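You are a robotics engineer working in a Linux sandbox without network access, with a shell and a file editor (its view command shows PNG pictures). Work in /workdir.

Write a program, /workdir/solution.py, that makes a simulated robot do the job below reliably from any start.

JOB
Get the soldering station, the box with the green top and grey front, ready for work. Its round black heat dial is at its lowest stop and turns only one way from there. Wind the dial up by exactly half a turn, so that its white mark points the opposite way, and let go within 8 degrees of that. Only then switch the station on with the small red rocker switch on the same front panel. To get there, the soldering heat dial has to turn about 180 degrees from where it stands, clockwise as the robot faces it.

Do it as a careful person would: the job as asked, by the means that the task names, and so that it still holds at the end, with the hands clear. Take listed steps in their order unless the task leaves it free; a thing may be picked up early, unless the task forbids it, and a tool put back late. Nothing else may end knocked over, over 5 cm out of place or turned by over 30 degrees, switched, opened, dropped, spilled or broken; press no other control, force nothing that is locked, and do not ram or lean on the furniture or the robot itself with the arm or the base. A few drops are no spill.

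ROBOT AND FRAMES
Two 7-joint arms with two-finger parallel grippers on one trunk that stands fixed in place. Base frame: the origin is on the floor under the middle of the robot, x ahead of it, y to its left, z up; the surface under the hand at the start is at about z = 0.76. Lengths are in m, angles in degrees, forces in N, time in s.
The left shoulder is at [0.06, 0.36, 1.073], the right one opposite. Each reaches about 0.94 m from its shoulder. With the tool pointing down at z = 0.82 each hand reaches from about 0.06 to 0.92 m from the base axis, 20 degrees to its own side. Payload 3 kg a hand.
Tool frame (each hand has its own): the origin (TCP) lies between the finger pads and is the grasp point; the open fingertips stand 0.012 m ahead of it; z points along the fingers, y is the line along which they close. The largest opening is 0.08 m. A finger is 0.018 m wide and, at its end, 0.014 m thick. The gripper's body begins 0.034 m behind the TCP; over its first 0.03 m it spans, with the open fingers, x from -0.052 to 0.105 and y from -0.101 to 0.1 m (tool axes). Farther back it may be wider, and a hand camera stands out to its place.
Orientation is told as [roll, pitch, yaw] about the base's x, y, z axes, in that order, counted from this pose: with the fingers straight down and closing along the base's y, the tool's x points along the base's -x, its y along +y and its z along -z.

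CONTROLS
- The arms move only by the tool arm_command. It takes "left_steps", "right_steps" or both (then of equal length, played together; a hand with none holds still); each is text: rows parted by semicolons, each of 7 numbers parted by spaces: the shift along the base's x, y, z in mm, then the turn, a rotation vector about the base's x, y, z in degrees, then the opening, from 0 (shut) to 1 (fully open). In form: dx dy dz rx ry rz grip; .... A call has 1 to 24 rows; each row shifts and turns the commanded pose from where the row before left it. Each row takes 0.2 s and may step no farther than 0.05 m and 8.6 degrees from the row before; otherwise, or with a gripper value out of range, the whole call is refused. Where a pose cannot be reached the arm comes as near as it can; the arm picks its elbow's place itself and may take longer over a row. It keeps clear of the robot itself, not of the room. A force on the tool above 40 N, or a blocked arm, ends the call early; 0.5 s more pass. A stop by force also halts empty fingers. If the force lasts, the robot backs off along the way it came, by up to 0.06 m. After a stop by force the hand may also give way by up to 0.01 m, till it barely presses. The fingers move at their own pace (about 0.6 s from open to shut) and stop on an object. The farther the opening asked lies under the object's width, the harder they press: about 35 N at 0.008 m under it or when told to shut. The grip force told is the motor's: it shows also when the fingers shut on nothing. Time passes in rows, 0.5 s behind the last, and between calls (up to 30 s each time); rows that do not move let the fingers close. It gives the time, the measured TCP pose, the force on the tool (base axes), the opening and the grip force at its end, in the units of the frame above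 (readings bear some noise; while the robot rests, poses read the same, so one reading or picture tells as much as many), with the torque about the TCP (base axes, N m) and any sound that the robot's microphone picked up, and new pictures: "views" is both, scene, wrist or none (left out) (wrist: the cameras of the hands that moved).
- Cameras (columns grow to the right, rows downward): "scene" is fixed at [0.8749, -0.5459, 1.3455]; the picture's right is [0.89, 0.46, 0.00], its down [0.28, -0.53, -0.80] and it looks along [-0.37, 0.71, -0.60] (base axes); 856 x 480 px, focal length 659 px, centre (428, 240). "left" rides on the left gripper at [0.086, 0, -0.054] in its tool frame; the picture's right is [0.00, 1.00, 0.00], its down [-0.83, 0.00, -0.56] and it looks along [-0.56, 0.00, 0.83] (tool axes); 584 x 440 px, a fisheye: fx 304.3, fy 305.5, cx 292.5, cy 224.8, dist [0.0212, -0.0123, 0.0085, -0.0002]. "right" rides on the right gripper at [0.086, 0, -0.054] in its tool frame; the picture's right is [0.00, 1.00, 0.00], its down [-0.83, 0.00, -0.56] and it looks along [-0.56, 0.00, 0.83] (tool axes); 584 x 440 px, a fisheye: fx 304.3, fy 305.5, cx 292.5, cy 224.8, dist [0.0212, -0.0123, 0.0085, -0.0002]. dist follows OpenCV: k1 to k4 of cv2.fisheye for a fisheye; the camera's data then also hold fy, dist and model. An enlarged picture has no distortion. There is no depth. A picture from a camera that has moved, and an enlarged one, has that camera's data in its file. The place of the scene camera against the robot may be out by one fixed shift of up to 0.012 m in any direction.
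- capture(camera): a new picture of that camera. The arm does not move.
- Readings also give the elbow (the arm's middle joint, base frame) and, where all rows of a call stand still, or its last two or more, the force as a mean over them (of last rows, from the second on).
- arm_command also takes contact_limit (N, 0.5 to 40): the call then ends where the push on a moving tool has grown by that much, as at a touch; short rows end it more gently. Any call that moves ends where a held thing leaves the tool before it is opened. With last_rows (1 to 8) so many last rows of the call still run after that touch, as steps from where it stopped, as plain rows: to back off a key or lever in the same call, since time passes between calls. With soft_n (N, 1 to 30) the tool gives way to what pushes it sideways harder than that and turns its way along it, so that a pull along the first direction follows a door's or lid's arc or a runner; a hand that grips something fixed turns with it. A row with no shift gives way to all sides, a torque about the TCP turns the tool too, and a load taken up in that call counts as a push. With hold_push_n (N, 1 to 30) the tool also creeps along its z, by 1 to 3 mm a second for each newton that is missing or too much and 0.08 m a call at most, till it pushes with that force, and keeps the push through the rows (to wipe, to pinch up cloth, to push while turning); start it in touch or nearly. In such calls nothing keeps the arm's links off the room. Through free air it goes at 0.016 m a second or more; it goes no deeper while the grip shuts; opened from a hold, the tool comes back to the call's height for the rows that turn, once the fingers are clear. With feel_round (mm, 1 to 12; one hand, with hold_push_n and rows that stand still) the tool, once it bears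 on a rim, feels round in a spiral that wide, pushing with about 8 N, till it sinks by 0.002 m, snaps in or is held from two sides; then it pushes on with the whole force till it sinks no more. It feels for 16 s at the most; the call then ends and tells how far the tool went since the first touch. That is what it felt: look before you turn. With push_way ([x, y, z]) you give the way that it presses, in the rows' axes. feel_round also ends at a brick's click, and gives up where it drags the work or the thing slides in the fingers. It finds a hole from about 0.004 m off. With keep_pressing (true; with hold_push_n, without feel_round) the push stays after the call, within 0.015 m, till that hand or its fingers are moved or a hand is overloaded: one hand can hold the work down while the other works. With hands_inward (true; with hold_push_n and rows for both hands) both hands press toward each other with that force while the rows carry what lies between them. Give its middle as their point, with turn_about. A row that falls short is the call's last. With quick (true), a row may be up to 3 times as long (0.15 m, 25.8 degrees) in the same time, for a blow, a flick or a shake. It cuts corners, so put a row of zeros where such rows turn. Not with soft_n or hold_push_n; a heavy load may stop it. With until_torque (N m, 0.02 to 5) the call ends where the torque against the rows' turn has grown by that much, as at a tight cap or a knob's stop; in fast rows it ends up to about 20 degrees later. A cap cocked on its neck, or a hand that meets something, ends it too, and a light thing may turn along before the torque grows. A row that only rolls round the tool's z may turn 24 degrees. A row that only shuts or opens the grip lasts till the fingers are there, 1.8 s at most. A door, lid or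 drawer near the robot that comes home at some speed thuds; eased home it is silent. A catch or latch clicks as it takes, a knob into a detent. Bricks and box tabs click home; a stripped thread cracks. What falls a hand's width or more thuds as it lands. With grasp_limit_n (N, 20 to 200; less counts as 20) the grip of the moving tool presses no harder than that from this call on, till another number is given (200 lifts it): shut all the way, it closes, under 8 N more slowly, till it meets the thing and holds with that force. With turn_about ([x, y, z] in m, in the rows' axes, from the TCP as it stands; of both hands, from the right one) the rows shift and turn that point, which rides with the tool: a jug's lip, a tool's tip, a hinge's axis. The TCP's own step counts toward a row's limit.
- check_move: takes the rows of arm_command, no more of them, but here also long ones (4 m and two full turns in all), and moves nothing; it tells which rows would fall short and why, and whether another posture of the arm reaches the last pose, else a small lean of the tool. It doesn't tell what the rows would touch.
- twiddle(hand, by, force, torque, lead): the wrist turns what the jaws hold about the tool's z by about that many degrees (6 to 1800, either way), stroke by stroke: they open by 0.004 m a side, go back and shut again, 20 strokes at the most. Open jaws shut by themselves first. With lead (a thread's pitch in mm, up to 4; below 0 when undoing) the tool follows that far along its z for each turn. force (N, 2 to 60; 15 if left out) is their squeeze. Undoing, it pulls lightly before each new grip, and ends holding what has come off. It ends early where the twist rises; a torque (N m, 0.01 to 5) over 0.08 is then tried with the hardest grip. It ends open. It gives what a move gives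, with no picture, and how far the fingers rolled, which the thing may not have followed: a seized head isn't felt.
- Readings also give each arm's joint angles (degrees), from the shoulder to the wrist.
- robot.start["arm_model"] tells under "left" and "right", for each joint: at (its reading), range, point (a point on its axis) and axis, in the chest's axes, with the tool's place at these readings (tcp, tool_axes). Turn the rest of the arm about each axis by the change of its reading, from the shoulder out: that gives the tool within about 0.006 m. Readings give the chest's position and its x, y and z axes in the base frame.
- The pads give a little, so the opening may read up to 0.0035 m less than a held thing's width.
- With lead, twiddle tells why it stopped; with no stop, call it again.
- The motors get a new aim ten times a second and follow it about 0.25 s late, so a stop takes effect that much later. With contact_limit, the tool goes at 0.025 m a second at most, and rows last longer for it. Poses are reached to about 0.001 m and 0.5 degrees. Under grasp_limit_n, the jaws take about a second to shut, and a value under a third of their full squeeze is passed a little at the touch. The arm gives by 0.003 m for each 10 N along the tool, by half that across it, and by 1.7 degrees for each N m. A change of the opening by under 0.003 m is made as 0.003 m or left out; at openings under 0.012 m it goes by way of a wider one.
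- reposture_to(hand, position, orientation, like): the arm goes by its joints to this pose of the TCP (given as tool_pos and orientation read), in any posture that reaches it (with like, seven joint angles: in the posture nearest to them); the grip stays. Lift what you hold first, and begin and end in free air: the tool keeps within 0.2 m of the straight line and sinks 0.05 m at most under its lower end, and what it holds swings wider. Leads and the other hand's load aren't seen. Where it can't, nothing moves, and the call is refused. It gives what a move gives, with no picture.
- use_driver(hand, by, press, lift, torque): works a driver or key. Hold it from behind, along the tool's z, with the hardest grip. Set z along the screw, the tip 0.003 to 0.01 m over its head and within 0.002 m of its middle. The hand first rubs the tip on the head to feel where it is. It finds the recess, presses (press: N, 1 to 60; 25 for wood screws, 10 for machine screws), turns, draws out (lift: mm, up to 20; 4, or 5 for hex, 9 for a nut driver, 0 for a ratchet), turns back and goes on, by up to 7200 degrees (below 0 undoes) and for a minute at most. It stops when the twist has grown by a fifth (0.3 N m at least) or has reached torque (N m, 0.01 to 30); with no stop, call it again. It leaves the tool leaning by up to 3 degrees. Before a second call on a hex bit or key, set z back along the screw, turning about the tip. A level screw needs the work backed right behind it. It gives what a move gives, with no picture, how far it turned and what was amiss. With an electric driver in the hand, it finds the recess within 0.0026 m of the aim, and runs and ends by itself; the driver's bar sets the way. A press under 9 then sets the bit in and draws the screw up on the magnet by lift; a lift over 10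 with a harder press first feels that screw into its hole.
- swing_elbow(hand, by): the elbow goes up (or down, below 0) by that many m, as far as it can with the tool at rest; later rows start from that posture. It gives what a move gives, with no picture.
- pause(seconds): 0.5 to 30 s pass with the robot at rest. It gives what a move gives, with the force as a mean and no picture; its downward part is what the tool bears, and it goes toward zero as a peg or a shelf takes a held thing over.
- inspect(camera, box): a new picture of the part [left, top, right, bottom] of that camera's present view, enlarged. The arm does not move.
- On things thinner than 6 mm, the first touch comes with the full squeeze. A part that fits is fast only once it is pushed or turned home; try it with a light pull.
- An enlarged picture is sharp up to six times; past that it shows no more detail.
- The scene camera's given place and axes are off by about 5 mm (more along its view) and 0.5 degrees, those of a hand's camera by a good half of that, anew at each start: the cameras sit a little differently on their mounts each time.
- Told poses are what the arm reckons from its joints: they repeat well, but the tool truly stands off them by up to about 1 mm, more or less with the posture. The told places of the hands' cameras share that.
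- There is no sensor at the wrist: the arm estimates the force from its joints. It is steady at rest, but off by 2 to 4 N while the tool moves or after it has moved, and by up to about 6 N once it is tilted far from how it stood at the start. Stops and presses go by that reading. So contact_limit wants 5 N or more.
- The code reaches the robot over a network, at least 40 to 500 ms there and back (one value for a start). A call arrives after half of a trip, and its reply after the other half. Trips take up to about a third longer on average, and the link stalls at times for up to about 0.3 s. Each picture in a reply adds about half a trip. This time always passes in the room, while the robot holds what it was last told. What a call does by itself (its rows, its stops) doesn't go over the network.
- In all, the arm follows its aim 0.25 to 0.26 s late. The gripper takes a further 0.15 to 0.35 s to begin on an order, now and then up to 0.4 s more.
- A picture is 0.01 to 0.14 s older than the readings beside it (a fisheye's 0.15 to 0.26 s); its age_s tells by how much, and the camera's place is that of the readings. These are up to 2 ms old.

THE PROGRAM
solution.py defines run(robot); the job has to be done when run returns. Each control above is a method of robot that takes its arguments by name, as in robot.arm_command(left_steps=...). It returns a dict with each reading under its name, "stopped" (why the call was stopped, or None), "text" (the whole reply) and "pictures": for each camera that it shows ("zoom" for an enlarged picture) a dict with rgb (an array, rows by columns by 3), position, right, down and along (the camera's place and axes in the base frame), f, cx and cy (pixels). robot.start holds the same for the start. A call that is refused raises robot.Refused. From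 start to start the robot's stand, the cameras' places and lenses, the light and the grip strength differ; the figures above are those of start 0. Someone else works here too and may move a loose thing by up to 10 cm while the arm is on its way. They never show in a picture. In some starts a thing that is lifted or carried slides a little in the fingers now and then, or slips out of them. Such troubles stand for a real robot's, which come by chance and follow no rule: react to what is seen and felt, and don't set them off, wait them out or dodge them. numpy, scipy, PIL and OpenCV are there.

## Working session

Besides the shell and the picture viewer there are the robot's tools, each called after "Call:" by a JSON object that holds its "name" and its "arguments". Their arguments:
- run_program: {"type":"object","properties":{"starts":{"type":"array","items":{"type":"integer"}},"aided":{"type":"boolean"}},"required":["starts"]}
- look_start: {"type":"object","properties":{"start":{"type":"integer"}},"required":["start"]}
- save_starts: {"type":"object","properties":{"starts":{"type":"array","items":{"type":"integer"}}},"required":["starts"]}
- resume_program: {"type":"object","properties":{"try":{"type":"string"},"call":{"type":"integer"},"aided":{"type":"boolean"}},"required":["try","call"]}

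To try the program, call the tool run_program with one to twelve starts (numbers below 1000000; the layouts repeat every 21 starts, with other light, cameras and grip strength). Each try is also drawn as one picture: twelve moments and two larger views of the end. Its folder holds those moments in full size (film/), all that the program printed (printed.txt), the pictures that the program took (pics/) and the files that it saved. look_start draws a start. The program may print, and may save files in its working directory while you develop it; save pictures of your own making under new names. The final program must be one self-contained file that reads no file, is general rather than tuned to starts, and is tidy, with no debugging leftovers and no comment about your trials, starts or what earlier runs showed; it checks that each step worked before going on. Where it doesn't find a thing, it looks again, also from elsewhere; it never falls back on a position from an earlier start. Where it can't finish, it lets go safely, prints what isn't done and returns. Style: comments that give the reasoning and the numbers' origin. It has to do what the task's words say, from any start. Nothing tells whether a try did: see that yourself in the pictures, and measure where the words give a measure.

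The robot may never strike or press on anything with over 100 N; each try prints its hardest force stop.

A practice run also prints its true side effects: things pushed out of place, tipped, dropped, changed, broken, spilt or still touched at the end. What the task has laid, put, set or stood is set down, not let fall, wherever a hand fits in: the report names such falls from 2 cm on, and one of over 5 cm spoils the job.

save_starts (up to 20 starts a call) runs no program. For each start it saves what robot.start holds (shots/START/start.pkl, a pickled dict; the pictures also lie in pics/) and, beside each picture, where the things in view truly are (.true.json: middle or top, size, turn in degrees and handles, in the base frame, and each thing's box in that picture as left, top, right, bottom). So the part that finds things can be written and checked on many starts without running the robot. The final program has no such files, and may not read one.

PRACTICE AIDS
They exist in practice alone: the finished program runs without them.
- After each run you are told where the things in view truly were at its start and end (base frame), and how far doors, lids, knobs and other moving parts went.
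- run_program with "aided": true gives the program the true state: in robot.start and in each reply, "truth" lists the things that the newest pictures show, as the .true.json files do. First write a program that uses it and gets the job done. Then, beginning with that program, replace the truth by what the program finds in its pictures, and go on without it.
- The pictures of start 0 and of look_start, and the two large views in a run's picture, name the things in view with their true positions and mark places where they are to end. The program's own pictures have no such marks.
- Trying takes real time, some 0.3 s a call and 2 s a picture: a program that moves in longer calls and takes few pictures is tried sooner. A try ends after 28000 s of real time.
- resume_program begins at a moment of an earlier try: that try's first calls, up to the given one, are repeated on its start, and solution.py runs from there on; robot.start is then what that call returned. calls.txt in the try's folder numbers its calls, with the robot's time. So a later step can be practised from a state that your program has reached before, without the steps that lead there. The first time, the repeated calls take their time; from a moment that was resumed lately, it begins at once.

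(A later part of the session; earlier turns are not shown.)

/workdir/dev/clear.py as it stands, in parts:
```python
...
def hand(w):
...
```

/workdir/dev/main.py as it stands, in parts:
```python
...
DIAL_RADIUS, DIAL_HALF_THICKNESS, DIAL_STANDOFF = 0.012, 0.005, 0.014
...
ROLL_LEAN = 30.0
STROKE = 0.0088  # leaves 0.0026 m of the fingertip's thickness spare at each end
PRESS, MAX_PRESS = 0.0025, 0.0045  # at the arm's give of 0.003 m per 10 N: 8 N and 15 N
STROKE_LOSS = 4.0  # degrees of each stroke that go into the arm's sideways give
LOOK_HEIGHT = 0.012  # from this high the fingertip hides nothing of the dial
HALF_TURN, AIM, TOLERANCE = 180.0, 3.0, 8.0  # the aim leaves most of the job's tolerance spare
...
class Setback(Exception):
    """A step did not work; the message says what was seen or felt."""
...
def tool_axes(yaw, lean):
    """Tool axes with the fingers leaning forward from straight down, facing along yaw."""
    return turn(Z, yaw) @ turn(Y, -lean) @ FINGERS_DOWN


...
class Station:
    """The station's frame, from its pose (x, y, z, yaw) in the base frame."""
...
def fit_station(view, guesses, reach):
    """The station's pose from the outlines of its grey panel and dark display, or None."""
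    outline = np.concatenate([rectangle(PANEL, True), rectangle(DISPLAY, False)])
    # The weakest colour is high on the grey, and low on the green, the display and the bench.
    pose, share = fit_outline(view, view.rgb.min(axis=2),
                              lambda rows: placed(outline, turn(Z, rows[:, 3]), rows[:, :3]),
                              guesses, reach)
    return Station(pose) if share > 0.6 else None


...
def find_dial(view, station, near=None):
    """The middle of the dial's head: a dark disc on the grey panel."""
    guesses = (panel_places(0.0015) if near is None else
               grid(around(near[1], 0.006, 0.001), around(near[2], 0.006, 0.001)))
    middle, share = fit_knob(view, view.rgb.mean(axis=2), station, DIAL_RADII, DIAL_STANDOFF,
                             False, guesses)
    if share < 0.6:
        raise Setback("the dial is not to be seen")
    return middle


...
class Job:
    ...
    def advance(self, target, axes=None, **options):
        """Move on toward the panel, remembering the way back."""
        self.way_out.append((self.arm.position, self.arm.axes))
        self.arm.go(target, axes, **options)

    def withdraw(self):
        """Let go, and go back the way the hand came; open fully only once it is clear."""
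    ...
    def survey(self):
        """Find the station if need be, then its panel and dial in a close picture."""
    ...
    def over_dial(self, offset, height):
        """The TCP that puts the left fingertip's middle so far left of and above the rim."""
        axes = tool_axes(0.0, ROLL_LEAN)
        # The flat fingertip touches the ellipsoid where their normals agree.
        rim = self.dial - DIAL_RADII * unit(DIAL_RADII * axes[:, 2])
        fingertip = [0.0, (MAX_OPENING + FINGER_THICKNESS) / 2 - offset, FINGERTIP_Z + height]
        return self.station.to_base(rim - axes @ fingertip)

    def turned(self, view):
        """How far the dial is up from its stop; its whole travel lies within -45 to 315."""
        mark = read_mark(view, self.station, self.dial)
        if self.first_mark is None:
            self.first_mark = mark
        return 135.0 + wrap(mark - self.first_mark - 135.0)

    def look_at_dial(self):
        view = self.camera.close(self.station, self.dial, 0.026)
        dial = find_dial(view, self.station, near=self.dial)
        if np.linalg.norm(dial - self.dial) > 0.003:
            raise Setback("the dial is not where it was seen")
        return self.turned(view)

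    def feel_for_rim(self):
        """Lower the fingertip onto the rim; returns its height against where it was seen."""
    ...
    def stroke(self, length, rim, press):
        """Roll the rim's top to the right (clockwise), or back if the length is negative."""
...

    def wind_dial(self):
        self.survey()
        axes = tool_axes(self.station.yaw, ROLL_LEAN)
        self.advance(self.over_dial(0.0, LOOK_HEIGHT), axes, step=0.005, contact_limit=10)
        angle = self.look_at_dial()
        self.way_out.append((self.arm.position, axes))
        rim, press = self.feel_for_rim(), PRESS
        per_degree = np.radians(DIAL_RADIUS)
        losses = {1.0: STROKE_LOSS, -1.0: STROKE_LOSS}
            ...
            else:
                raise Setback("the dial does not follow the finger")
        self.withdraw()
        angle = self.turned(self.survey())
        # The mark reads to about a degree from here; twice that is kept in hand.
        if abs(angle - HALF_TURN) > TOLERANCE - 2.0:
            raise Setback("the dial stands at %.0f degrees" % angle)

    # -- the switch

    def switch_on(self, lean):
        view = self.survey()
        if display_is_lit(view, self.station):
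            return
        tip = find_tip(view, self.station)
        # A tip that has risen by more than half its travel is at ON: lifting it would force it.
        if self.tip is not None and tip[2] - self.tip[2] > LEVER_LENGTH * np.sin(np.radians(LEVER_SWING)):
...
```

Call:
{"name": "run_program", "arguments": {"starts": [7,16,11]}}

```text
start 7: the program ran to its end; ended at 296 s after 160 calls; force stops 0; side effects: none; picture: runs/012_start7/film.png
truly, at the start (base frame, m): soldering heat dial middle [0.794, 0.058, 0.793], turned to 0.0 degrees (shut 0.0, open 270.0); soldering station switch middle [0.795, -0.003, 0.786], turned to -24.0 degrees (shut -24.0, open 24.0); cell test button middle [0.58, 0.191, 0.784], slid to -0.0 (shut 0.0, open 0.002); cell tester middle [0.615, 0.22, 0.786], turned -90.0 degrees; soldering iron middle [0.634, -0.1, 0.794], turned 180.0 degrees; soldering iron stand middle [0.642, -0.116, 0.781], turned 180.0 degrees; silicone ear tip middle [0.53, 0.14, 0.763], turned -98.0 degrees; solder reel middle [0.67, -0.23, 0.774], turned -90.0 degrees; precision screwdriver middle [0.546, 0.369, 0.764], turned 76.0 degrees; cleaning brush middle [0.51, 0.381, 0.767], turned -88.0 degrees; spray bottle trigger middle [0.832, -0.231, 0.985], turned to -0.0 degrees (shut 0.0, open 20.0); metal spudger middle [0.572, 0.364, 0.762], turned -102.0 degrees; cleaning cloth middle [0.669, 0.354, 0.772], its own corners [[0.633, 0.42, 0.763], [0.628, 0.414, 0.769], [0.611, 0.409, 0.772], [0.633, 0.42, 0.78]], 28% lying open; charging circuit board middle [0.545, 0.045, 0.762], turned -104.0 degrees; white charging case lid middle [0.774, 0.266, 0.863], turned to -0.0 degrees (shut 0.0, open 105.0); spray bottle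 middle [0.82, -0.265, 0.895], turned -110.0 degrees
truly, at the end (base frame, m): soldering heat dial middle [0.794, 0.058, 0.793], turned to 180.2 degrees (shut 0.0, open 270.0); soldering station switch middle [0.795, -0.003, 0.795], turned to 24.0 degrees (shut -24.0, open 24.0); soldering iron middle [0.634, -0.1, 0.794], turned 180.0 degrees; alcohol dispenser middle [0.695, 0.1, 0.799], turned -90.0 degrees; length of solder wire middle [0.671, -0.002, 0.76], turned -80.0 degrees; charging circuit board middle [0.61, 0.035, 0.762], turned -82.0 degrees; soldering iron stand middle [0.642, -0.116, 0.781], turned 180.0 degrees; soldering station middle [0.87, 0.03, 0.805], turned -90.0 degrees; spray bottle trigger middle [0.832, -0.231, 0.985], turned to -0.0 degrees (shut 0.0, open 20.0); charging circuit board middle [0.545, 0.045, 0.762], turned -104.0 degrees; cleaning brush middle [0.51, 0.381, 0.767], turned -88.0 degrees; precision screwdriver middle [0.546, 0.369, 0.764], turned 76.0 degrees; metal spudger middle [0.572, 0.364, 0.762], turned -102.0 degrees; cell test button middle [0.58, 0.191, 0.784], slid to -0.0 (shut 0.0, open 0.002); solder reel middle [0.67, -0.23, 0.774], turned -90.0 degrees; silicone ear tip middle [0.53, 0.14, 0.763], turned -98.0 degrees
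truly, parts that move: soldering heat dial turns from 0 (shut) to 270 (open) degrees: 0 at the start, 0 to 193.3 on the way, 180.2 at the end; soldering station switch turns from -24 (shut) to 24 (open) degrees: -24 at the start, -24 to 24 on the way, 24 at the end; cell test button slides from 0 (shut) to 2 (open) mm: -0 at the start, -0 to -0 on the way, -0 at the end; spray bottle trigger turns from 0 (shut) to 20 (open) degrees: -0 at the start, -0 to -0 on the way, -0 at the end; white charging case lid turns from 0 (shut) to 105 (open) degrees: -0 at the start, -0 to -0 on the way, -0 at the end; pliers handle turns from 0 (shut) to 25 (open) degrees: -0 at the start, -0 to -0 on the way, -0 at the end
lookout 1 ([0.8009, 0.0301, 0.7605], np.float64(0.7))
lookout 2 ([0.7999, 0.0307, 0.7606], np.float64(-0.5))
lookout 3 ([0.8045, 0.0314, 0.7575], np.float64(1.4))
lookout 4 ([0.8026, 0.0319, 0.7598], np.float64(-0.1))
Trying again: the station's panel is not where it was seen.
lookout 5 ([0.8019, 0.0305, 0.7591], np.float64(0.0))
tip [-15.5 -32.9  24.2]
Trying again: the fingers did not close on the switch's tip.
lookout 6 ([0.8016, 0.0303, 0.7589], np.float64(-0.2))
tip [-15.5 -32.8  24.1]
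Trying again: the fingers did not close on the switch's tip.
lookout 7 ([0.8024, 0.0306, 0.7584], np.float64(0.5))
tip [-15.5 -32.8  24.1]
Trying again: the fingers did not close on the switch's tip.
lookout 8 ([0.8007, 0.0301, 0.7591], np.float64(0.4))
tip [-15.5 -32.9  24.2]
The dial is wound up by 180.5 degrees and the station is on.
{'fit_pads': [0.97], 'find_station': [0.98, 0.95, 0.95, 0.97, 0.91, 0.97, 0.94, 0.95], 'refit_station': 0.45, 'find_dial': 0.88, 'read_mark': 0.83, 'angle': [0.0, 39.5, 73.7, 102.1, 133.2, 161.6, 193.3, 186.3, 189.1, 187.9, 189.3, 169.2, 180.7, 181.5, 180.6, 185.9, 185.6, 186.0, 176.2, 180.3, 179.5, 180.5], 'rim': [-0.8, -0.1, -0.6, -0.6], 'lit': [(0.0, 0.2), (0.0, 0.1), (0.0, 0.2), (0.0, 0.2), (0.34, 2.9), (0.37, 2.8)], 'find_tip': 1.0, 'w': [0.0, 0.0, 0.0, 0.0063]}

start 16: the program ran to its end; ended at 273 s after 152 calls; force stops 0; side effects: none; picture: runs/012_start16/film.png
truly, at the start (base frame, m): soldering heat dial middle [0.894, -0.042, 0.793], turned to 0.0 degrees (shut 0.0, open 270.0); soldering station switch middle [0.895, -0.103, 0.786], turned to -24.0 degrees (shut -24.0, open 24.0); cleaning brush middle [0.61, 0.281, 0.767], turned -88.0 degrees; precision screwdriver middle [0.646, 0.269, 0.764], turned 76.0 degrees; metal spudger middle [0.672, 0.265, 0.762], turned -102.0 degrees; cell test button middle [0.68, 0.091, 0.784], slid to -0.0 (shut 0.0, open 0.002); cell tester middle [0.715, 0.12, 0.786], turned -90.0 degrees; soldering iron stand middle [0.742, -0.216, 0.781], turned -180.0 degrees; silicone ear tip middle [0.63, 0.04, 0.763], turned -98.0 degrees; soldering iron middle [0.734, -0.2, 0.794], turned -180.0 degrees; cleaning cloth middle [0.769, 0.254, 0.772], its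 own corners [[0.733, 0.32, 0.763], [0.728, 0.314, 0.769], [0.711, 0.309, 0.772], [0.733, 0.32, 0.78]], 28% lying open; white earbud middle [0.732, 0.336, 0.767], turned 162.0 degrees; solder reel middle [0.77, -0.33, 0.774], turned -90.0 degrees; finished repairs tray middle [0.69, -0.46, 0.774], turned -90.0 degrees; silicone ear tip middle [0.726, 0.351, 0.765], turned 162.0 degrees; pliers handle middle [0.715, 0.406, 0.765], turned to -0.0 degrees (shut 0.0, open 25.0)
truly, at the end (base frame, m): soldering heat dial middle [0.894, -0.04, 0.793], turned to 177.9 degrees (shut 0.0, open 270.0); soldering station switch middle [0.894, -0.101, 0.795], turned to 24.0 degrees (shut -24.0, open 24.0); soldering iron middle [0.734, -0.2, 0.794], turned -180.0 degrees; alcohol dispenser middle [0.795, 0.0, 0.799], turned -90.0 degrees; length of solder wire middle [0.771, -0.101, 0.76], turned -80.0 degrees; charging circuit board middle [0.71, -0.065, 0.762], turned -82.0 degrees; soldering iron stand middle [0.742, -0.216, 0.781], turned -180.0 degrees; soldering station middle [0.97, -0.069, 0.805], turned -91.0 degrees; spray bottle trigger middle [0.933, -0.331, 0.985], turned to -0.0 degrees (shut 0.0, open 20.0); charging circuit board middle [0.645, -0.055, 0.762], turned -104.0 degrees; cell test button middle [0.68, 0.091, 0.784], slid to -0.0 (shut 0.0, open 0.002); white charging case lid middle [0.874, 0.166, 0.863], turned to -0.0 degrees (shut 0.0, open 105.0); silicone ear tip middle [0.63, 0.04, 0.763], turned -98.0 degrees; cell tester middle [0.715, 0.12, 0.786], turned -90.0 degrees; solder reel middle [0.77, -0.33, 0.774], turned -90.0 degrees; cleaning brush middle [0.61, 0.281, 0.767], turned -88.0 degrees
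truly, parts that move: soldering heat dial turns from 0 (shut) to 270 (open) degrees: 0 at the start, 0 to 187.2 on the way, 177.9 at the end; soldering station switch turns from -24 (shut) to 24 (open) degrees: -24 at the start, -24 to 24 on the way, 24 at the end; cell test button slides from 0 (shut) to 2 (open) mm: -0 at the start, -0 to -0 on the way, -0 at the end; pliers handle turns from 0 (shut) to 25 (open) degrees: -0 at the start, -0 to -0 on the way, -0 at the end; blue charging case lid turns from 0 (shut) to 105 (open) degrees: -0 at the start, -0 to -0 on the way, -0 at the end; tweezer leaf turns from 0 (shut) to 3 (open) degrees: 3 at the start, 3 to 3 on the way, 3 at the end; spray bottle trigger turns from 0 (shut) to 20 (open) degrees: -0 at the start, -0 to -0 on the way, -0 at the end; white charging case lid turns from 0 (shut) to 105 (open) degrees: -0 at the start, -0 to -0 on the way, -0 at the end
lookout 1 ([0.9043, -0.0712, 0.7616], np.float64(0.5))
lookout 2 ([0.9023, -0.0716, 0.7635], np.float64(-0.4))
lookout 3 ([0.9065, -0.071, 0.7622], np.float64(0.2))
lookout 4 ([0.9069, -0.0715, 0.761], np.float64(-0.9))
Trying again: the station's panel is not where it was seen.
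lookout 5 ([0.9059, -0.071, 0.7612], np.float64(-0.2))
tip [-15.5 -32.9  24.1]
Trying again: the fingers did not close on the switch's tip.
lookout 6 ([0.9033, -0.0711, 0.7628], np.float64(-0.0))
tip [-15.5 -32.8  24.2]
Trying again: the fingers did not close on the switch's tip.
lookout 7 ([0.9038, -0.0712, 0.7605], np.float64(-0.1))
tip [-15.5 -32.8  24.1]
Trying again: the fingers did not close on the switch's tip.
lookout 8 ([0.9035, -0.071, 0.7623], np.float64(0.2))
tip [-15.5 -33.   24.3]
The dial is wound up by 178.9 degrees and the station is on.
{'fit_pads': [1.0], 'find_station': [0.95, 0.97, 0.98, 0.95, 0.98, 0.97, 0.91, 0.98], 'refit_station': 0.45, 'find_dial': 0.78, 'read_mark': 0.92, 'angle': [0.0, 40.3, 80.7, 119.7, 151.6, 169.9, 187.1, 185.7, 187.2, 173.4, 179.2, 178.5, 179.3, 182.8, 181.3, 182.9, 176.7, 178.9], 'rim': [-0.4, -0.4, -0.2, -0.2], 'lit': [(0.0, 0.2), (0.0, 0.1), (0.0, 0.1), (0.0, 0.2), (0.39, 3.2), (0.38, 3.2)], 'find_tip': 1.0, 'w': [0.0, 0.0007, 0.0, 0.0063]}

start 11: the program ran to its end; ended at 268 s after 154 calls; force stops 0; side effects: none; picture: runs/012_start11/film.png
truly, at the start (base frame, m): soldering heat dial middle [0.844, 0.008, 0.793], turned to 0.0 degrees (shut 0.0, open 270.0); soldering station switch middle [0.845, -0.053, 0.786], turned to -24.0 degrees (shut -24.0, open 24.0); finished repairs tray middle [0.64, -0.41, 0.774], turned -90.0 degrees; solder reel middle [0.72, -0.28, 0.774], turned -90.0 degrees; soldering iron stand middle [0.692, -0.166, 0.781], turned -180.0 degrees; cleaning brush middle [0.56, 0.331, 0.767], turned -88.0 degrees; soldering iron middle [0.684, -0.15, 0.794], turned -180.0 degrees; precision screwdriver middle [0.596, 0.319, 0.764], turned 76.0 degrees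; cell test button middle [0.63, 0.141, 0.784], slid to -0.0 (shut 0.0, open 0.002); metal spudger middle [0.622, 0.315, 0.762], turned -102.0 degrees; cell tester middle [0.665, 0.17, 0.786], turned -90.0 degrees; silicone ear tip middle [0.58, 0.09, 0.763], turned -98.0 degrees; white earbud middle [0.682, 0.386, 0.767], turned 162.0 degrees; cleaning cloth middle [0.719, 0.304, 0.772], its own corners [[0.683, 0.37, 0.763], [0.678, 0.364, 0.769], [0.661, 0.359, 0.772], [0.683, 0.37, 0.78]], 28% lying open; spray bottle middle [0.87, -0.315, 0.895], turned -110.0 degrees; charging circuit board middle [0.595, -0.005, 0.762], turned -104.0 degrees
truly, at the end (base frame, m): soldering heat dial middle [0.844, 0.009, 0.793], turned to 177.9 degrees (shut 0.0, open 270.0); soldering station switch middle [0.845, -0.052, 0.795], turned to 24.0 degrees (shut -24.0, open 24.0); soldering iron middle [0.684, -0.15, 0.794], turned -180.0 degrees; alcohol dispenser middle [0.745, 0.05, 0.799], turned -90.0 degrees; length of solder wire middle [0.721, -0.051, 0.76], turned -80.0 degrees; charging circuit board middle [0.66, -0.015, 0.762], turned -82.0 degrees; soldering iron stand middle [0.692, -0.166, 0.781], turned -180.0 degrees; soldering station middle [0.92, -0.02, 0.805], turned -90.0 degrees; spray bottle trigger middle [0.883, -0.281, 0.985], turned to -0.0 degrees (shut 0.0, open 20.0); charging circuit board middle [0.595, -0.005, 0.762], turned -104.0 degrees; cleaning brush middle [0.56, 0.331, 0.767], turned -88.0 degrees; cell test button middle [0.63, 0.141, 0.784], slid to -0.0 (shut 0.0, open 0.002); precision screwdriver middle [0.596, 0.319, 0.764], turned 76.0 degrees; silicone ear tip middle [0.58, 0.09, 0.763], turned -98.0 degrees; cell tester middle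 [0.665, 0.17, 0.786], turned -90.0 degrees; white charging case lid middle [0.824, 0.216, 0.863], turned to -0.0 degrees (shut 0.0, open 105.0)
truly, parts that move: soldering heat dial turns from 0 (shut) to 270 (open) degrees: 0 at the start, 0 to 192.2 on the way, 177.9 at the end; soldering station switch turns from -24 (shut) to 24 (open) degrees: -24 at the start, -24 to 24 on the way, 24 at the end; cell test button slides from 0 (shut) to 2 (open) mm: -0 at the start, -0 to -0 on the way, -0 at the end; pliers handle turns from 0 (shut) to 25 (open) degrees: -0 at the start, -0 to -0 on the way, -0 at the end; spray bottle trigger turns from 0 (shut) to 20 (open) degrees: -0 at the start, -0 to -0 on the way, -0 at the end; white charging case lid turns from 0 (shut) to 105 (open) degrees: -0 at the start, -0 to -0 on the way, -0 at the end
lookout 1 ([0.8569, -0.0208, 0.7598], np.float64(0.7))
lookout 2 ([0.8551, -0.0205, 0.7611], np.float64(1.2))
lookout 3 ([0.8562, -0.0213, 0.7607], np.float64(0.9))
lookout 4 ([0.8532, -0.0207, 0.7625], np.float64(-0.3))
Trying again: the station's panel is not where it was seen.
lookout 5 ([0.8547, -0.0217, 0.7613], np.float64(-0.1))
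tip [-15.5 -32.9  24.1]
Trying again: the fingers did not close on the switch's tip.
lookout 6 ([0.8555, -0.021, 0.7603], np.float64(0.8))
tip [-15.5 -32.8  24.1]
Trying again: the fingers did not close on the switch's tip.
lookout 7 ([0.8537, -0.0215, 0.7613], np.float64(0.1))
tip [-15.5 -32.8  24. ]
Trying again: the fingers did not close on the switch's tip.
lookout 8 ([0.8524, -0.0216, 0.762], np.float64(-0.2))
tip [-15.5 -32.9  24.1]
The dial is wound up by 177.2 degrees and the station is on.
{'fit_pads': [1.0], 'find_station': [0.94, 0.98, 0.94, 0.94, 1.0, 0.94, 0.98, 0.98], 'refit_station': 0.38, 'find_dial': 0.72, 'read_mark': 0.92, 'angle': [0.0, 37.1, 65.5, 97.6, 131.9, 162.7, 192.2, 191.6, 192.3, 173.5, 178.6, 178.5, 178.4, 185.0, 185.5, 185.0, 177.9, 178.5, 177.2], 'rim': [-0.5, -0.7, -0.2, -0.5], 'lit': [(0.0, 0.1), (0.0, 0.1), (0.0, 0.1), (0.0, 0.1), (0.36, 3.0), (0.36, 3.2)], 'find_tip': 1.0, 'w': [0.0, 0.0, 0.0, 0.0066]}
```

```bash
cd /workdir; python3 - <<'E'
s=open('dev/main.py').read()
def rep(a,b):
    global s
    assert s.count(a)==1,a
    s=s.replace(a,b)
a=s.index("    def wind_dial(self):"); b=s.index("    # -- the switch")
s=s[:a]+'''    def roll_dial(self, angle):
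        """Stroke and look in turn, from this angle till the mark points the opposite way."""
        self.way_out.append((self.arm.position, self.arm.axes))
        rim, press = self.feel_for_rim(), PRESS
        losses = {1.0: STROKE_LOSS, -1.0: 0.0}  # by the stroke's way; each stroke corrects them
        per_degree = np.radians(DIAL_RADIUS)
        for _ in range(16):  # five full strokes make half a turn; the rest are for trimming
            way, to_go = np.sign(HALF_TURN - angle), abs(HALF_TURN - angle)
            # Equal parts keep the last stroke from being a short one.
            part = to_go / np.ceil(to_go / (STROKE / per_degree - STROKE_LOSS))
            self.stroke(way * (part + losses[way]) * per_degree, rim, press)
            before, angle = angle, self.look_at_dial()
            if abs(HALF_TURN - angle) <= AIM:
                return
            lack = part - way * (angle - before)
            if lack < 10.0:  # a stroke is good to a few degrees; more than this is a slip
                losses[way] = np.clip(losses[way] + lack / 2, 0.0, 2 * STROKE_LOSS)
            elif press < MAX_PRESS:
                press += 0.001
            else:
                raise Setback("the dial does not follow the finger")

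    def wind_dial(self):
        self.survey()
        self.advance(self.over_dial(0.0, LOOK_HEIGHT), tool_axes(self.station.yaw, ROLL_LEAN),
                     step=0.005, contact_limit=10)
        angle = self.look_at_dial()
        if abs(HALF_TURN - angle) > AIM:
            self.roll_dial(angle)
        self.withdraw()
        angle = self.turned(self.survey())
        # From up here the mark reads to 2 degrees, so that much is kept in hand.
        if abs(HALF_TURN - angle) > TOLERANCE - 2.0:
            raise Setback("the dial stands at %.0f degrees" % angle)

'''+s[b:]
rep("STROKE_LOSS = 4.0  # degrees of each stroke that go into the arm's sideways give","STROKE_LOSS = 4.0  # degrees by which the dial falls short of a clockwise stroke, as measured")
rep("return Station(pose) if share > 0.6 else None","return Station(pose) if share > 0.7 else None")
rep('''    if share < 0.6:
        raise Setback("the dial is not''','''    if share < 0.5:
        raise Setback("the dial is not''')
open('dev/main.py','w').write(s)
E
cat dev/main.py dev/log.py > solution.py
```

```text
(no output)
```

Call:
{"name": "run_program", "arguments": {"starts": [101,102,103,104,105,106,107,108,109,110,111,121]}}

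```text
start 101: the program ran to its end; ended at 87 s after 48 calls; force stops 0; side effects: none; picture: runs/013_start101/film.png
truly, at the start (base frame, m): soldering heat dial middle [0.844, 0.008, 0.793], turned to 0.0 degrees (shut 0.0, open 270.0); soldering station switch middle [0.845, -0.053, 0.786], turned to -24.0 degrees (shut -24.0, open 24.0); cell test button middle [0.63, 0.141, 0.784], slid to -0.0 (shut 0.0, open 0.002); silicone ear tip middle [0.58, 0.09, 0.763], turned -98.0 degrees; cell tester middle [0.665, 0.17, 0.786], turned -90.0 degrees; precision screwdriver middle [0.596, 0.319, 0.764], turned 76.0 degrees; charging circuit board middle [0.595, -0.005, 0.762], turned -104.0 degrees; cleaning brush middle [0.56, 0.331, 0.767], turned -88.0 degrees; metal spudger middle [0.622, 0.315, 0.762], turned -102.0 degrees; finished repairs tray middle [0.64, -0.41, 0.774], turned -90.0 degrees; solder reel middle [0.72, -0.28, 0.774], turned -90.0 degrees; spray bottle trigger middle [0.883, -0.281, 0.985], turned to -0.0 degrees (shut 0.0, open 20.0); alcohol dispenser middle [0.745, 0.05, 0.799], turned -90.0 degrees; charging circuit board middle [0.66, -0.015, 0.762], turned -82.0 degrees; soldering iron middle [0.684, -0.15, 0.794], turned -180.0 degrees; soldering iron stand middle [0.692, -0.166, 0.781], turned -180.0 degrees
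truly, at the end (base frame, m): soldering heat dial middle [0.844, 0.008, 0.793], turned to 180.6 degrees (shut 0.0, open 270.0); soldering station switch middle [0.845, -0.053, 0.795], turned to 24.0 degrees (shut -24.0, open 24.0); alcohol dispenser middle [0.745, 0.05, 0.799], turned -90.0 degrees; soldering iron middle [0.684, -0.15, 0.794], turned -180.0 degrees; length of solder wire middle [0.721, -0.051, 0.76], turned -80.0 degrees; charging circuit board middle [0.66, -0.015, 0.762], turned -82.0 degrees; soldering station middle [0.92, -0.02, 0.805], turned -90.0 degrees; soldering iron stand middle [0.692, -0.166, 0.781], turned -180.0 degrees; charging circuit board middle [0.595, -0.005, 0.762], turned -104.0 degrees; spray bottle trigger middle [0.883, -0.281, 0.985], turned to -0.0 degrees (shut 0.0, open 20.0); cell test button middle [0.63, 0.141, 0.784], slid to -0.0 (shut 0.0, open 0.002); cleaning brush middle [0.56, 0.331, 0.767], turned -88.0 degrees; cell tester middle [0.665, 0.17, 0.786], turned -90.0 degrees; silicone ear tip middle [0.58, 0.09, 0.763], turned -98.0 degrees; white charging case lid middle [0.824, 0.216, 0.863], turned to -0.0 degrees (shut 0.0, open 105.0); precision screwdriver middle [0.596, 0.319, 0.764], turned 76.0 degrees
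truly, parts that move: soldering heat dial turns from 0 (shut) to 270 (open) degrees: 0 at the start, 0 to 180.6 on the way, 180.6 at the end; soldering station switch turns from -24 (shut) to 24 (open) degrees: -24 at the start, -24 to 24 on the way, 24 at the end; cell test button slides from 0 (shut) to 2 (open) mm: -0 at the start, -0 to -0 on the way, -0 at the end; spray bottle trigger turns from 0 (shut) to 20 (open) degrees: -0 at the start, -0 to -0 on the way, -0 at the end; pliers handle turns from 0 (shut) to 25 (open) degrees: -0 at the start, -0 to -0 on the way, -0 at the end; white charging case lid turns from 0 (shut) to 105 (open) degrees: -0 at the start, -0 to -0 on the way, -0 at the end
The dial is wound up by 180.3 degrees and the station is on.
{'fit_pads': [1.0], 'find_station': [0.94], 'refit_station': 0.88, 'find_dial': 0.91, 'read_mark': 1.0, 'angle': [0.0, 40.4, 73.6, 106.3, 141.4, 161.7, 180.7, 179.8, 180.3], 'rim': [-0.1], 'lit': [(0.0, 0.2), (0.37, 2.8), (0.37, 2.8)], 'find_tip': 1.0, 'w': [0.0063]}

start 102: the program ran to its end; ended at 92 s after 46 calls; force stops 0; side effects: none; picture: runs/013_start102/film.png
truly, at the start (base frame, m): soldering heat dial middle [0.844, 0.008, 0.793], turned to 0.0 degrees (shut 0.0, open 270.0); soldering station switch middle [0.845, -0.053, 0.786], turned to -24.0 degrees (shut -24.0, open 24.0); precision screwdriver middle [0.596, 0.319, 0.764], turned 76.0 degrees; metal spudger middle [0.622, 0.314, 0.762], turned -102.0 degrees; cell tester middle [0.665, 0.17, 0.786], turned -90.0 degrees; cleaning brush middle [0.56, 0.331, 0.767], turned -88.0 degrees; cleaning cloth middle [0.719, 0.304, 0.772], its own corners [[0.683, 0.37, 0.763], [0.678, 0.364, 0.769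], [0.661, 0.359, 0.772], [0.683, 0.37, 0.78]], 28% lying open; cell test button middle [0.63, 0.141, 0.784], slid to -0.0 (shut 0.0, open 0.002); white earbud middle [0.682, 0.386, 0.767], turned 162.0 degrees; white charging case lid middle [0.824, 0.216, 0.863], turned to -0.0 degrees (shut 0.0, open 105.0); silicone ear tip middle [0.676, 0.401, 0.765], turned 162.0 degrees; earbud charging case middle [0.847, 0.222, 0.863], turned 104.0 degrees; precision screwdriver middle [0.707, 0.425, 0.764], turned -171.0 degrees; pliers handle middle [0.665, 0.456, 0.765], turned to -0.0 degrees (shut 0.0, open 25.0); nipper pliers middle [0.707, 0.458, 0.768], turned -101.0 degrees; silicone ear tip middle [0.58, 0.09, 0.763], turned -98.0 degrees
truly, at the end (base frame, m): soldering heat dial middle [0.844, 0.008, 0.793], turned to 182.4 degrees (shut 0.0, open 270.0); soldering station switch middle [0.845, -0.053, 0.795], turned to 24.0 degrees (shut -24.0, open 24.0); alcohol dispenser middle [0.745, 0.05, 0.799], turned -90.0 degrees; soldering iron middle [0.684, -0.15, 0.794], turned 180.0 degrees; length of solder wire middle [0.721, -0.052, 0.76], turned -80.0 degrees; charging circuit board middle [0.66, -0.015, 0.762], turned -82.0 degrees; soldering station middle [0.92, -0.02, 0.805], turned -90.0 degrees; soldering iron stand middle [0.692, -0.166, 0.781], turned 180.0 degrees; charging circuit board middle [0.595, -0.005, 0.762], turned -104.0 degrees; spray bottle trigger middle [0.882, -0.281, 0.985], turned to -0.0 degrees (shut 0.0, open 20.0); cell test button middle [0.63, 0.141, 0.784], slid to -0.0 (shut 0.0, open 0.002); cell tester middle [0.665, 0.17, 0.786], turned -90.0 degrees; cleaning brush middle [0.56, 0.331, 0.767], turned -88.0 degrees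; white charging case lid middle [0.824, 0.216, 0.863], turned to -0.0 degrees (shut 0.0, open 105.0); silicone ear tip middle [0.58, 0.09, 0.763], turned -98.0 degrees; precision screwdriver middle [0.596, 0.319, 0.764], turned 76.0 degrees
truly, parts that move: soldering heat dial turns from 0 (shut) to 270 (open) degrees: 0 at the start, 0 to 182.4 on the way, 182.4 at the end; soldering station switch turns from -24 (shut) to 24 (open) degrees: -24 at the start, -24 to 24 on the way, 24 at the end; cell test button slides from 0 (shut) to 2 (open) mm: -0 at the start, -0 to -0 on the way, -0 at the end; white charging case lid turns from 0 (shut) to 105 (open) degrees: -0 at the start, -0 to -0 on the way, -0 at the end; pliers handle turns from 0 (shut) to 25 (open) degrees: -0 at the start, -0 to -0 on the way, -0 at the end; spray bottle trigger turns from 0 (shut) to 20 (open) degrees: -0 at the start, -0 to -0 on the way, -0 at the end
The dial is wound up by 182.6 degrees and the station is on.
{'fit_pads': [1.0], 'find_station': [0.98], 'refit_station': 0.89, 'find_dial': 0.88, 'read_mark': 0.96, 'angle': [0.0, 35.4, 73.1, 108.5, 144.7, 182.4, 183.1, 182.6], 'rim': [0.0], 'lit': [(0.0, 0.1), (0.35, 3.1), (0.36, 3.1)], 'find_tip': 1.0, 'w': [0.0062]}

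start 103: the program ran to its end; ended at 89 s after 46 calls; force stops 0; side effects: none; picture: runs/013_start103/film.png
truly, at the start (base frame, m): soldering heat dial middle [0.844, 0.008, 0.793], turned to 0.0 degrees (shut 0.0, open 270.0); soldering station switch middle [0.845, -0.053, 0.786], turned to -24.0 degrees (shut -24.0, open 24.0); cleaning brush middle [0.56, 0.331, 0.767], turned -88.0 degrees; precision screwdriver middle [0.596, 0.319, 0.764], turned 76.0 degrees; metal spudger middle [0.622, 0.314, 0.762], turned -102.0 degrees; cell test button middle [0.63, 0.141, 0.784], slid to -0.0 (shut 0.0, open 0.002); cell tester middle [0.665, 0.17, 0.786], turned -90.0 degrees; silicone ear tip middle [0.58, 0.09, 0.763], turned -98.0 degrees; cleaning cloth middle [0.719, 0.304, 0.772], its own corners [[0.683, 0.37, 0.763], [0.678, 0.364, 0.769], [0.661, 0.359, 0.772], [0.683, 0.37, 0.78]], 28% lying open; white earbud middle [0.682, 0.386, 0.767], turned 162.0 degrees; silicone ear tip middle [0.676, 0.401, 0.765], turned 162.0 degrees; pliers handle middle [0.665, 0.456, 0.765], turned to -0.0 degrees (shut 0.0, open 25.0); finished repairs tray middle [0.64, -0.41, 0.774], turned -90.0 degrees; white charging case lid middle [0.824, 0.216, 0.863], turned to -0.0 degrees (shut 0.0, open 105.0); precision screwdriver middle [0.707, 0.425, 0.764], turned -171.0 degrees; soldering iron stand middle [0.692, -0.166, 0.781], turned 180.0 degrees
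truly, at the end (base frame, m): soldering heat dial middle [0.844, 0.008, 0.793], turned to 180.5 degrees (shut 0.0, open 270.0); soldering station switch middle [0.845, -0.053, 0.795], turned to 23.9 degrees (shut -24.0, open 24.0); alcohol dispenser middle [0.745, 0.05, 0.799], turned -90.0 degrees; soldering iron middle [0.684, -0.15, 0.794], turned 180.0 degrees; length of solder wire middle [0.721, -0.052, 0.76], turned -80.0 degrees; charging circuit board middle [0.66, -0.015, 0.762], turned -82.0 degrees; soldering station middle [0.92, -0.02, 0.805], turned -90.0 degrees; soldering iron stand middle [0.692, -0.166, 0.781], turned 180.0 degrees; charging circuit board middle [0.595, -0.005, 0.762], turned -104.0 degrees; spray bottle trigger middle [0.882, -0.281, 0.985], turned to -0.0 degrees (shut 0.0, open 20.0); cell test button middle [0.63, 0.141, 0.784], slid to -0.0 (shut 0.0, open 0.002); cleaning brush middle [0.56, 0.331, 0.767], turned -88.0 degrees; cell tester middle [0.665, 0.17, 0.786], turned -90.0 degrees; white charging case lid middle [0.824, 0.216, 0.863], turned to -0.0 degrees (shut 0.0, open 105.0); silicone ear tip middle [0.58, 0.09, 0.763], turned -98.0 degrees; precision screwdriver middle [0.596, 0.319, 0.764], turned 76.0 degrees
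truly, parts that move: soldering heat dial turns from 0 (shut) to 270 (open) degrees: 0 at the start, 0 to 180.5 on the way, 180.5 at the end; soldering station switch turns from -24 (shut) to 24 (open) degrees: -24 at the start, -24 to 24 on the way, 23.9 at the end; cell test button slides from 0 (shut) to 2 (open) mm: -0 at the start, -0 to -0 on the way, -0 at the end; pliers handle turns from 0 (shut) to 25 (open) degrees: -0 at the start, -0 to -0 on the way, -0 at the end; white charging case lid turns from 0 (shut) to 105 (open) degrees: -0 at the start, -0 to -0 on the way, -0 at the end; spray bottle trigger turns from 0 (shut) to 20 (open) degrees: -0 at the start, -0 to -0 on the way, -0 at the end
The dial is wound up by 179.7 degrees and the station is on.
{'fit_pads': [1.0], 'find_station': [0.97], 'refit_station': 0.88, 'find_dial': 0.91, 'read_mark': 0.83, 'angle': [0.0, 39.6, 73.2, 108.5, 142.4, 179.7, 179.7, 179.7], 'rim': [-0.4], 'lit': [(0.0, 0.1), (0.37, 2.6), (0.38, 2.6)], 'find_tip': 1.0, 'w': [0.0062]}

start 104: the program ran to its end; ended at 90 s after 46 calls; force stops 0; side effects: none; picture: runs/013_start104/film.png
truly, at the start (base frame, m): soldering heat dial middle [0.844, 0.008, 0.793], turned to 0.0 degrees (shut 0.0, open 270.0); soldering station switch middle [0.845, -0.053, 0.786], turned to -24.0 degrees (shut -24.0, open 24.0); cell test button middle [0.63, 0.141, 0.784], slid to -0.0 (shut 0.0, open 0.002); soldering iron stand middle [0.692, -0.166, 0.781], turned 180.0 degrees; cell tester middle [0.665, 0.17, 0.786], turned -90.0 degrees; soldering iron middle [0.684, -0.15, 0.794], turned 180.0 degrees; cleaning brush middle [0.56, 0.331, 0.767], turned -88.0 degrees; solder reel middle [0.72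, -0.28, 0.774], turned -90.0 degrees; precision screwdriver middle [0.596, 0.319, 0.764], turned 76.0 degrees; silicone ear tip middle [0.58, 0.09, 0.763], turned -98.0 degrees; finished repairs tray middle [0.64, -0.41, 0.774], turned -90.0 degrees; metal spudger middle [0.622, 0.314, 0.762], turned -102.0 degrees; cleaning cloth middle [0.719, 0.304, 0.772], its own corners [[0.683, 0.37, 0.763], [0.678, 0.364, 0.769], [0.661, 0.359, 0.772], [0.683, 0.37, 0.78]], 28% lying open; charging circuit board middle [0.595, -0.005, 0.762], turned -104.0 degrees; spray bottle trigger middle [0.882, -0.281, 0.985], turned to -0.0 degrees (shut 0.0, open 20.0); white charging case lid middle [0.824, 0.216, 0.863], turned to -0.0 degrees (shut 0.0, open 105.0)
truly, at the end (base frame, m): soldering heat dial middle [0.844, 0.008, 0.793], turned to 180.4 degrees (shut 0.0, open 270.0); soldering station switch middle [0.845, -0.053, 0.795], turned to 23.7 degrees (shut -24.0, open 24.0); alcohol dispenser middle [0.745, 0.05, 0.799], turned -90.0 degrees; soldering iron middle [0.684, -0.15, 0.794], turned 180.0 degrees; length of solder wire middle [0.721, -0.052, 0.76], turned -80.0 degrees; charging circuit board middle [0.66, -0.015, 0.762], turned -82.0 degrees; soldering station middle [0.92, -0.02, 0.805], turned -90.0 degrees; soldering iron stand middle [0.692, -0.166, 0.781], turned 180.0 degrees; charging circuit board middle [0.595, -0.005, 0.762], turned -104.0 degrees; spray bottle trigger middle [0.882, -0.281, 0.985], turned to -0.0 degrees (shut 0.0, open 20.0); cell test button middle [0.63, 0.141, 0.784], slid to -0.0 (shut 0.0, open 0.002); cleaning brush middle [0.56, 0.331, 0.767], turned -88.0 degrees; cell tester middle [0.665, 0.17, 0.786], turned -90.0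 degrees; white charging case lid middle [0.824, 0.216, 0.863], turned to -0.0 degrees (shut 0.0, open 105.0); silicone ear tip middle [0.58, 0.09, 0.763], turned -98.0 degrees; precision screwdriver middle [0.596, 0.319, 0.764], turned 76.0 degrees
truly, parts that move: soldering heat dial turns from 0 (shut) to 270 (open) degrees: 0 at the start, 0 to 180.4 on the way, 180.4 at the end; soldering station switch turns from -24 (shut) to 24 (open) degrees: -24 at the start, -24 to 23.7 on the way, 23.7 at the end; cell test button slides from 0 (shut) to 2 (open) mm: -0 at the start, -0 to -0 on the way, -0 at the end; spray bottle trigger turns from 0 (shut) to 20 (open) degrees: -0 at the start, -0 to -0 on the way, -0 at the end; white charging case lid turns from 0 (shut) to 105 (open) degrees: -0 at the start, -0 to -0 on the way, -0 at the end; pliers handle turns from 0 (shut) to 25 (open) degrees: -0 at the start, -0 to -0 on the way, -0 at the end
The dial is wound up by 180.4 degrees and the station is on.
{'fit_pads': [1.0], 'find_station': [0.81], 'refit_station': 0.86, 'find_dial': 0.91, 'read_mark': 0.92, 'angle': [0.0, 41.8, 77.1, 109.7, 147.2, 180.5, 178.3, 180.4], 'rim': [-0.4], 'lit': [(0.0, 0.2), (0.41, 2.2), (0.43, 2.4)], 'find_tip': 1.0, 'w': [0.0062]}

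start 105: the program ran to its end; ended at 87 s after 46 calls; force stops 0; side effects: none; picture: runs/013_start105/film.png
truly, at the start (base frame, m): soldering heat dial middle [0.794, 0.008, 0.793], turned to 0.0 degrees (shut 0.0, open 270.0); soldering station switch middle [0.795, -0.053, 0.786], turned to -24.0 degrees (shut -24.0, open 24.0); spray bottle trigger middle [0.832, -0.281, 0.985], turned to -0.0 degrees (shut 0.0, open 20.0); cell test button middle [0.58, 0.141, 0.784], slid to -0.0 (shut 0.0, open 0.002); cell tester middle [0.615, 0.17, 0.786], turned -90.0 degrees; silicone ear tip middle [0.53, 0.09, 0.763], turned -98.0 degrees; soldering iron middle [0.634, -0.15, 0.794], turned 180.0 degrees; precision screwdriver middle [0.546, 0.319, 0.764], turned 76.0 degrees; spray bottle middle [0.82, -0.315, 0.895], turned -110.0 degrees; solder reel middle [0.67, -0.28, 0.774], turned -90.0 degrees; cleaning brush middle [0.51, 0.331, 0.767], turned -88.0 degrees; metal spudger middle [0.572, 0.314, 0.762], turned -102.0 degrees; soldering iron stand middle [0.642, -0.166, 0.781], turned 180.0 degrees; white charging case lid middle [0.774, 0.216, 0.863], turned to -0.0 degrees (shut 0.0, open 105.0); charging circuit board middle [0.545, -0.005, 0.762], turned -104.0 degrees; alcohol dispenser middle [0.695, 0.05, 0.799], turned -90.0 degrees
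truly, at the end (base frame, m): soldering heat dial middle [0.794, 0.008, 0.793], turned to 180.6 degrees (shut 0.0, open 270.0); soldering station switch middle [0.795, -0.053, 0.795], turned to 24.0 degrees (shut -24.0, open 24.0); alcohol dispenser middle [0.695, 0.05, 0.799], turned -90.0 degrees; soldering iron middle [0.634, -0.15, 0.794], turned 180.0 degrees; length of solder wire middle [0.671, -0.052, 0.76], turned -80.0 degrees; charging circuit board middle [0.61, -0.015, 0.762], turned -82.0 degrees; soldering station middle [0.87, -0.02, 0.805], turned -90.0 degrees; soldering iron stand middle [0.642, -0.166, 0.781], turned 180.0 degrees; charging circuit board middle [0.545, -0.005, 0.762], turned -104.0 degrees; spray bottle trigger middle [0.832, -0.281, 0.985], turned to -0.0 degrees (shut 0.0, open 20.0); cell test button middle [0.58, 0.141, 0.784], slid to -0.0 (shut 0.0, open 0.002); cleaning brush middle [0.51, 0.331, 0.767], turned -88.0 degrees; cell tester middle [0.615, 0.17, 0.786], turned -90.0 degrees; white charging case lid middle [0.774, 0.216, 0.863], turned to -0.0 degrees (shut 0.0, open 105.0); silicone ear tip middle [0.53, 0.09, 0.763], turned -98.0 degrees; precision screwdriver middle [0.546, 0.319, 0.764], turned 76.0 degrees
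truly, parts that move: soldering heat dial turns from 0 (shut) to 270 (open) degrees: 0 at the start, 0 to 180.6 on the way, 180.6 at the end; soldering station switch turns from -24 (shut) to 24 (open) degrees: -24 at the start, -24 to 24 on the way, 24 at the end; spray bottle trigger turns from 0 (shut) to 20 (open) degrees: -0 at the start, -0 to -0 on the way, -0 at the end; cell test button slides from 0 (shut) to 2 (open) mm: -0 at the start, -0 to -0 on the way, -0 at the end; white charging case lid turns from 0 (shut) to 105 (open) degrees: -0 at the start, -0 to -0 on the way, -0 at the end; pliers handle turns from 0 (shut) to 25 (open) degrees: -0 at the start, -0 to -0 on the way, -0 at the end
The dial is wound up by 179.8 degrees and the station is on.
{'fit_pads': [0.98], 'find_station': [0.97], 'refit_station': 0.88, 'find_dial': 0.88, 'read_mark': 0.92, 'angle': [0.0, 38.1, 73.8, 107.9, 147.3, 180.5, 181.1, 179.8], 'rim': [-0.4], 'lit': [(0.0, 0.2), (0.36, 2.8), (0.4, 2.8)], 'find_tip': 1.0, 'w': [0.0062]}

start 106: the program ran to its end; ended at 88 s after 46 calls; force stops 0; side effects: none; picture: runs/013_start106/film.png
truly, at the start (base frame, m): soldering heat dial middle [0.794, 0.058, 0.793], turned to 0.0 degrees (shut 0.0, open 270.0); soldering station switch middle [0.795, -0.003, 0.786], turned to -24.0 degrees (shut -24.0, open 24.0); cell tester middle [0.615, 0.22, 0.786], turned -90.0 degrees; metal spudger middle [0.572, 0.364, 0.762], turned -102.0 degrees; precision screwdriver middle [0.546, 0.369, 0.764], turned 76.0 degrees; cleaning cloth middle [0.669, 0.354, 0.772], its own corners [[0.633, 0.42, 0.763], [0.628, 0.414, 0.769], [0.611, 0.409, 0.772], [0.633, 0.42, 0.78]], 28% lying open; cleaning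 brush middle [0.51, 0.381, 0.767], turned -88.0 degrees; cell test button middle [0.58, 0.191, 0.784], slid to -0.0 (shut 0.0, open 0.002); white charging case lid middle [0.774, 0.266, 0.863], turned to -0.0 degrees (shut 0.0, open 105.0); white earbud middle [0.632, 0.436, 0.767], turned 162.0 degrees; earbud stem cover middle [0.63, 0.426, 0.763], turned 162.0 degrees; silicone ear tip middle [0.626, 0.451, 0.765], turned 162.0 degrees; earbud charging case middle [0.797, 0.272, 0.863], turned 104.0 degrees; solder reel middle [0.67, -0.23, 0.774], turned -90.0 degrees; spray bottle middle [0.82, -0.265, 0.895], turned -110.0 degrees; finished repairs tray middle [0.59, -0.36, 0.774], turned -90.0 degrees
truly, at the end (base frame, m): soldering heat dial middle [0.794, 0.058, 0.793], turned to 179.9 degrees (shut 0.0, open 270.0); soldering station switch middle [0.795, -0.003, 0.795], turned to 24.0 degrees (shut -24.0, open 24.0); alcohol dispenser middle [0.695, 0.1, 0.799], turned -90.0 degrees; soldering iron middle [0.634, -0.1, 0.794], turned 180.0 degrees; length of solder wire middle [0.671, -0.002, 0.76], turned -80.0 degrees; charging circuit board middle [0.61, 0.035, 0.762], turned -82.0 degrees; soldering station middle [0.87, 0.03, 0.805], turned -90.0 degrees; soldering iron stand middle [0.642, -0.116, 0.781], turned 180.0 degrees; charging circuit board middle [0.545, 0.045, 0.762], turned -104.0 degrees; cleaning brush middle [0.51, 0.381, 0.767], turned -88.0 degrees; spray bottle trigger middle [0.832, -0.231, 0.985], turned to -0.0 degrees (shut 0.0, open 20.0); cell test button middle [0.58, 0.191, 0.784], slid to -0.0 (shut 0.0, open 0.002); precision screwdriver middle [0.546, 0.369, 0.764], turned 76.0 degrees; cell tester middle [0.615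, 0.22, 0.786], turned -90.0 degrees; silicone ear tip middle [0.53, 0.14, 0.763], turned -98.0 degrees; white charging case lid middle [0.774, 0.266, 0.863], turned to -0.0 degrees (shut 0.0, open 105.0)
truly, parts that move: soldering heat dial turns from 0 (shut) to 270 (open) degrees: 0 at the start, 0 to 179.9 on the way, 179.9 at the end; soldering station switch turns from -24 (shut) to 24 (open) degrees: -24 at the start, -24 to 24 on the way, 24 at the end; cell test button slides from 0 (shut) to 2 (open) mm: -0 at the start, -0 to -0 on the way, -0 at the end; white charging case lid turns from 0 (shut) to 105 (open) degrees: -0 at the start, -0 to -0 on the way, -0 at the end; spray bottle trigger turns from 0 (shut) to 20 (open) degrees: -0 at the start, -0 to -0 on the way, -0 at the end
The dial is wound up by 180.1 degrees and the station is on.
{'fit_pads': [0.95], 'find_station': [0.97], 'refit_station': 0.86, 'find_dial': 0.91, 'read_mark': 0.96, 'angle': [0.0, 40.8, 74.1, 109.1, 144.0, 180.2, 179.6, 180.1], 'rim': [-0.5], 'lit': [(0.0, 0.2), (0.36, 2.4), (0.4, 2.5)], 'find_tip': 1.0, 'w': [0.0065]}

start 107: the program ran to its end; ended at 94 s after 46 calls; force stops 0; side effects: none; picture: runs/013_start107/film.png
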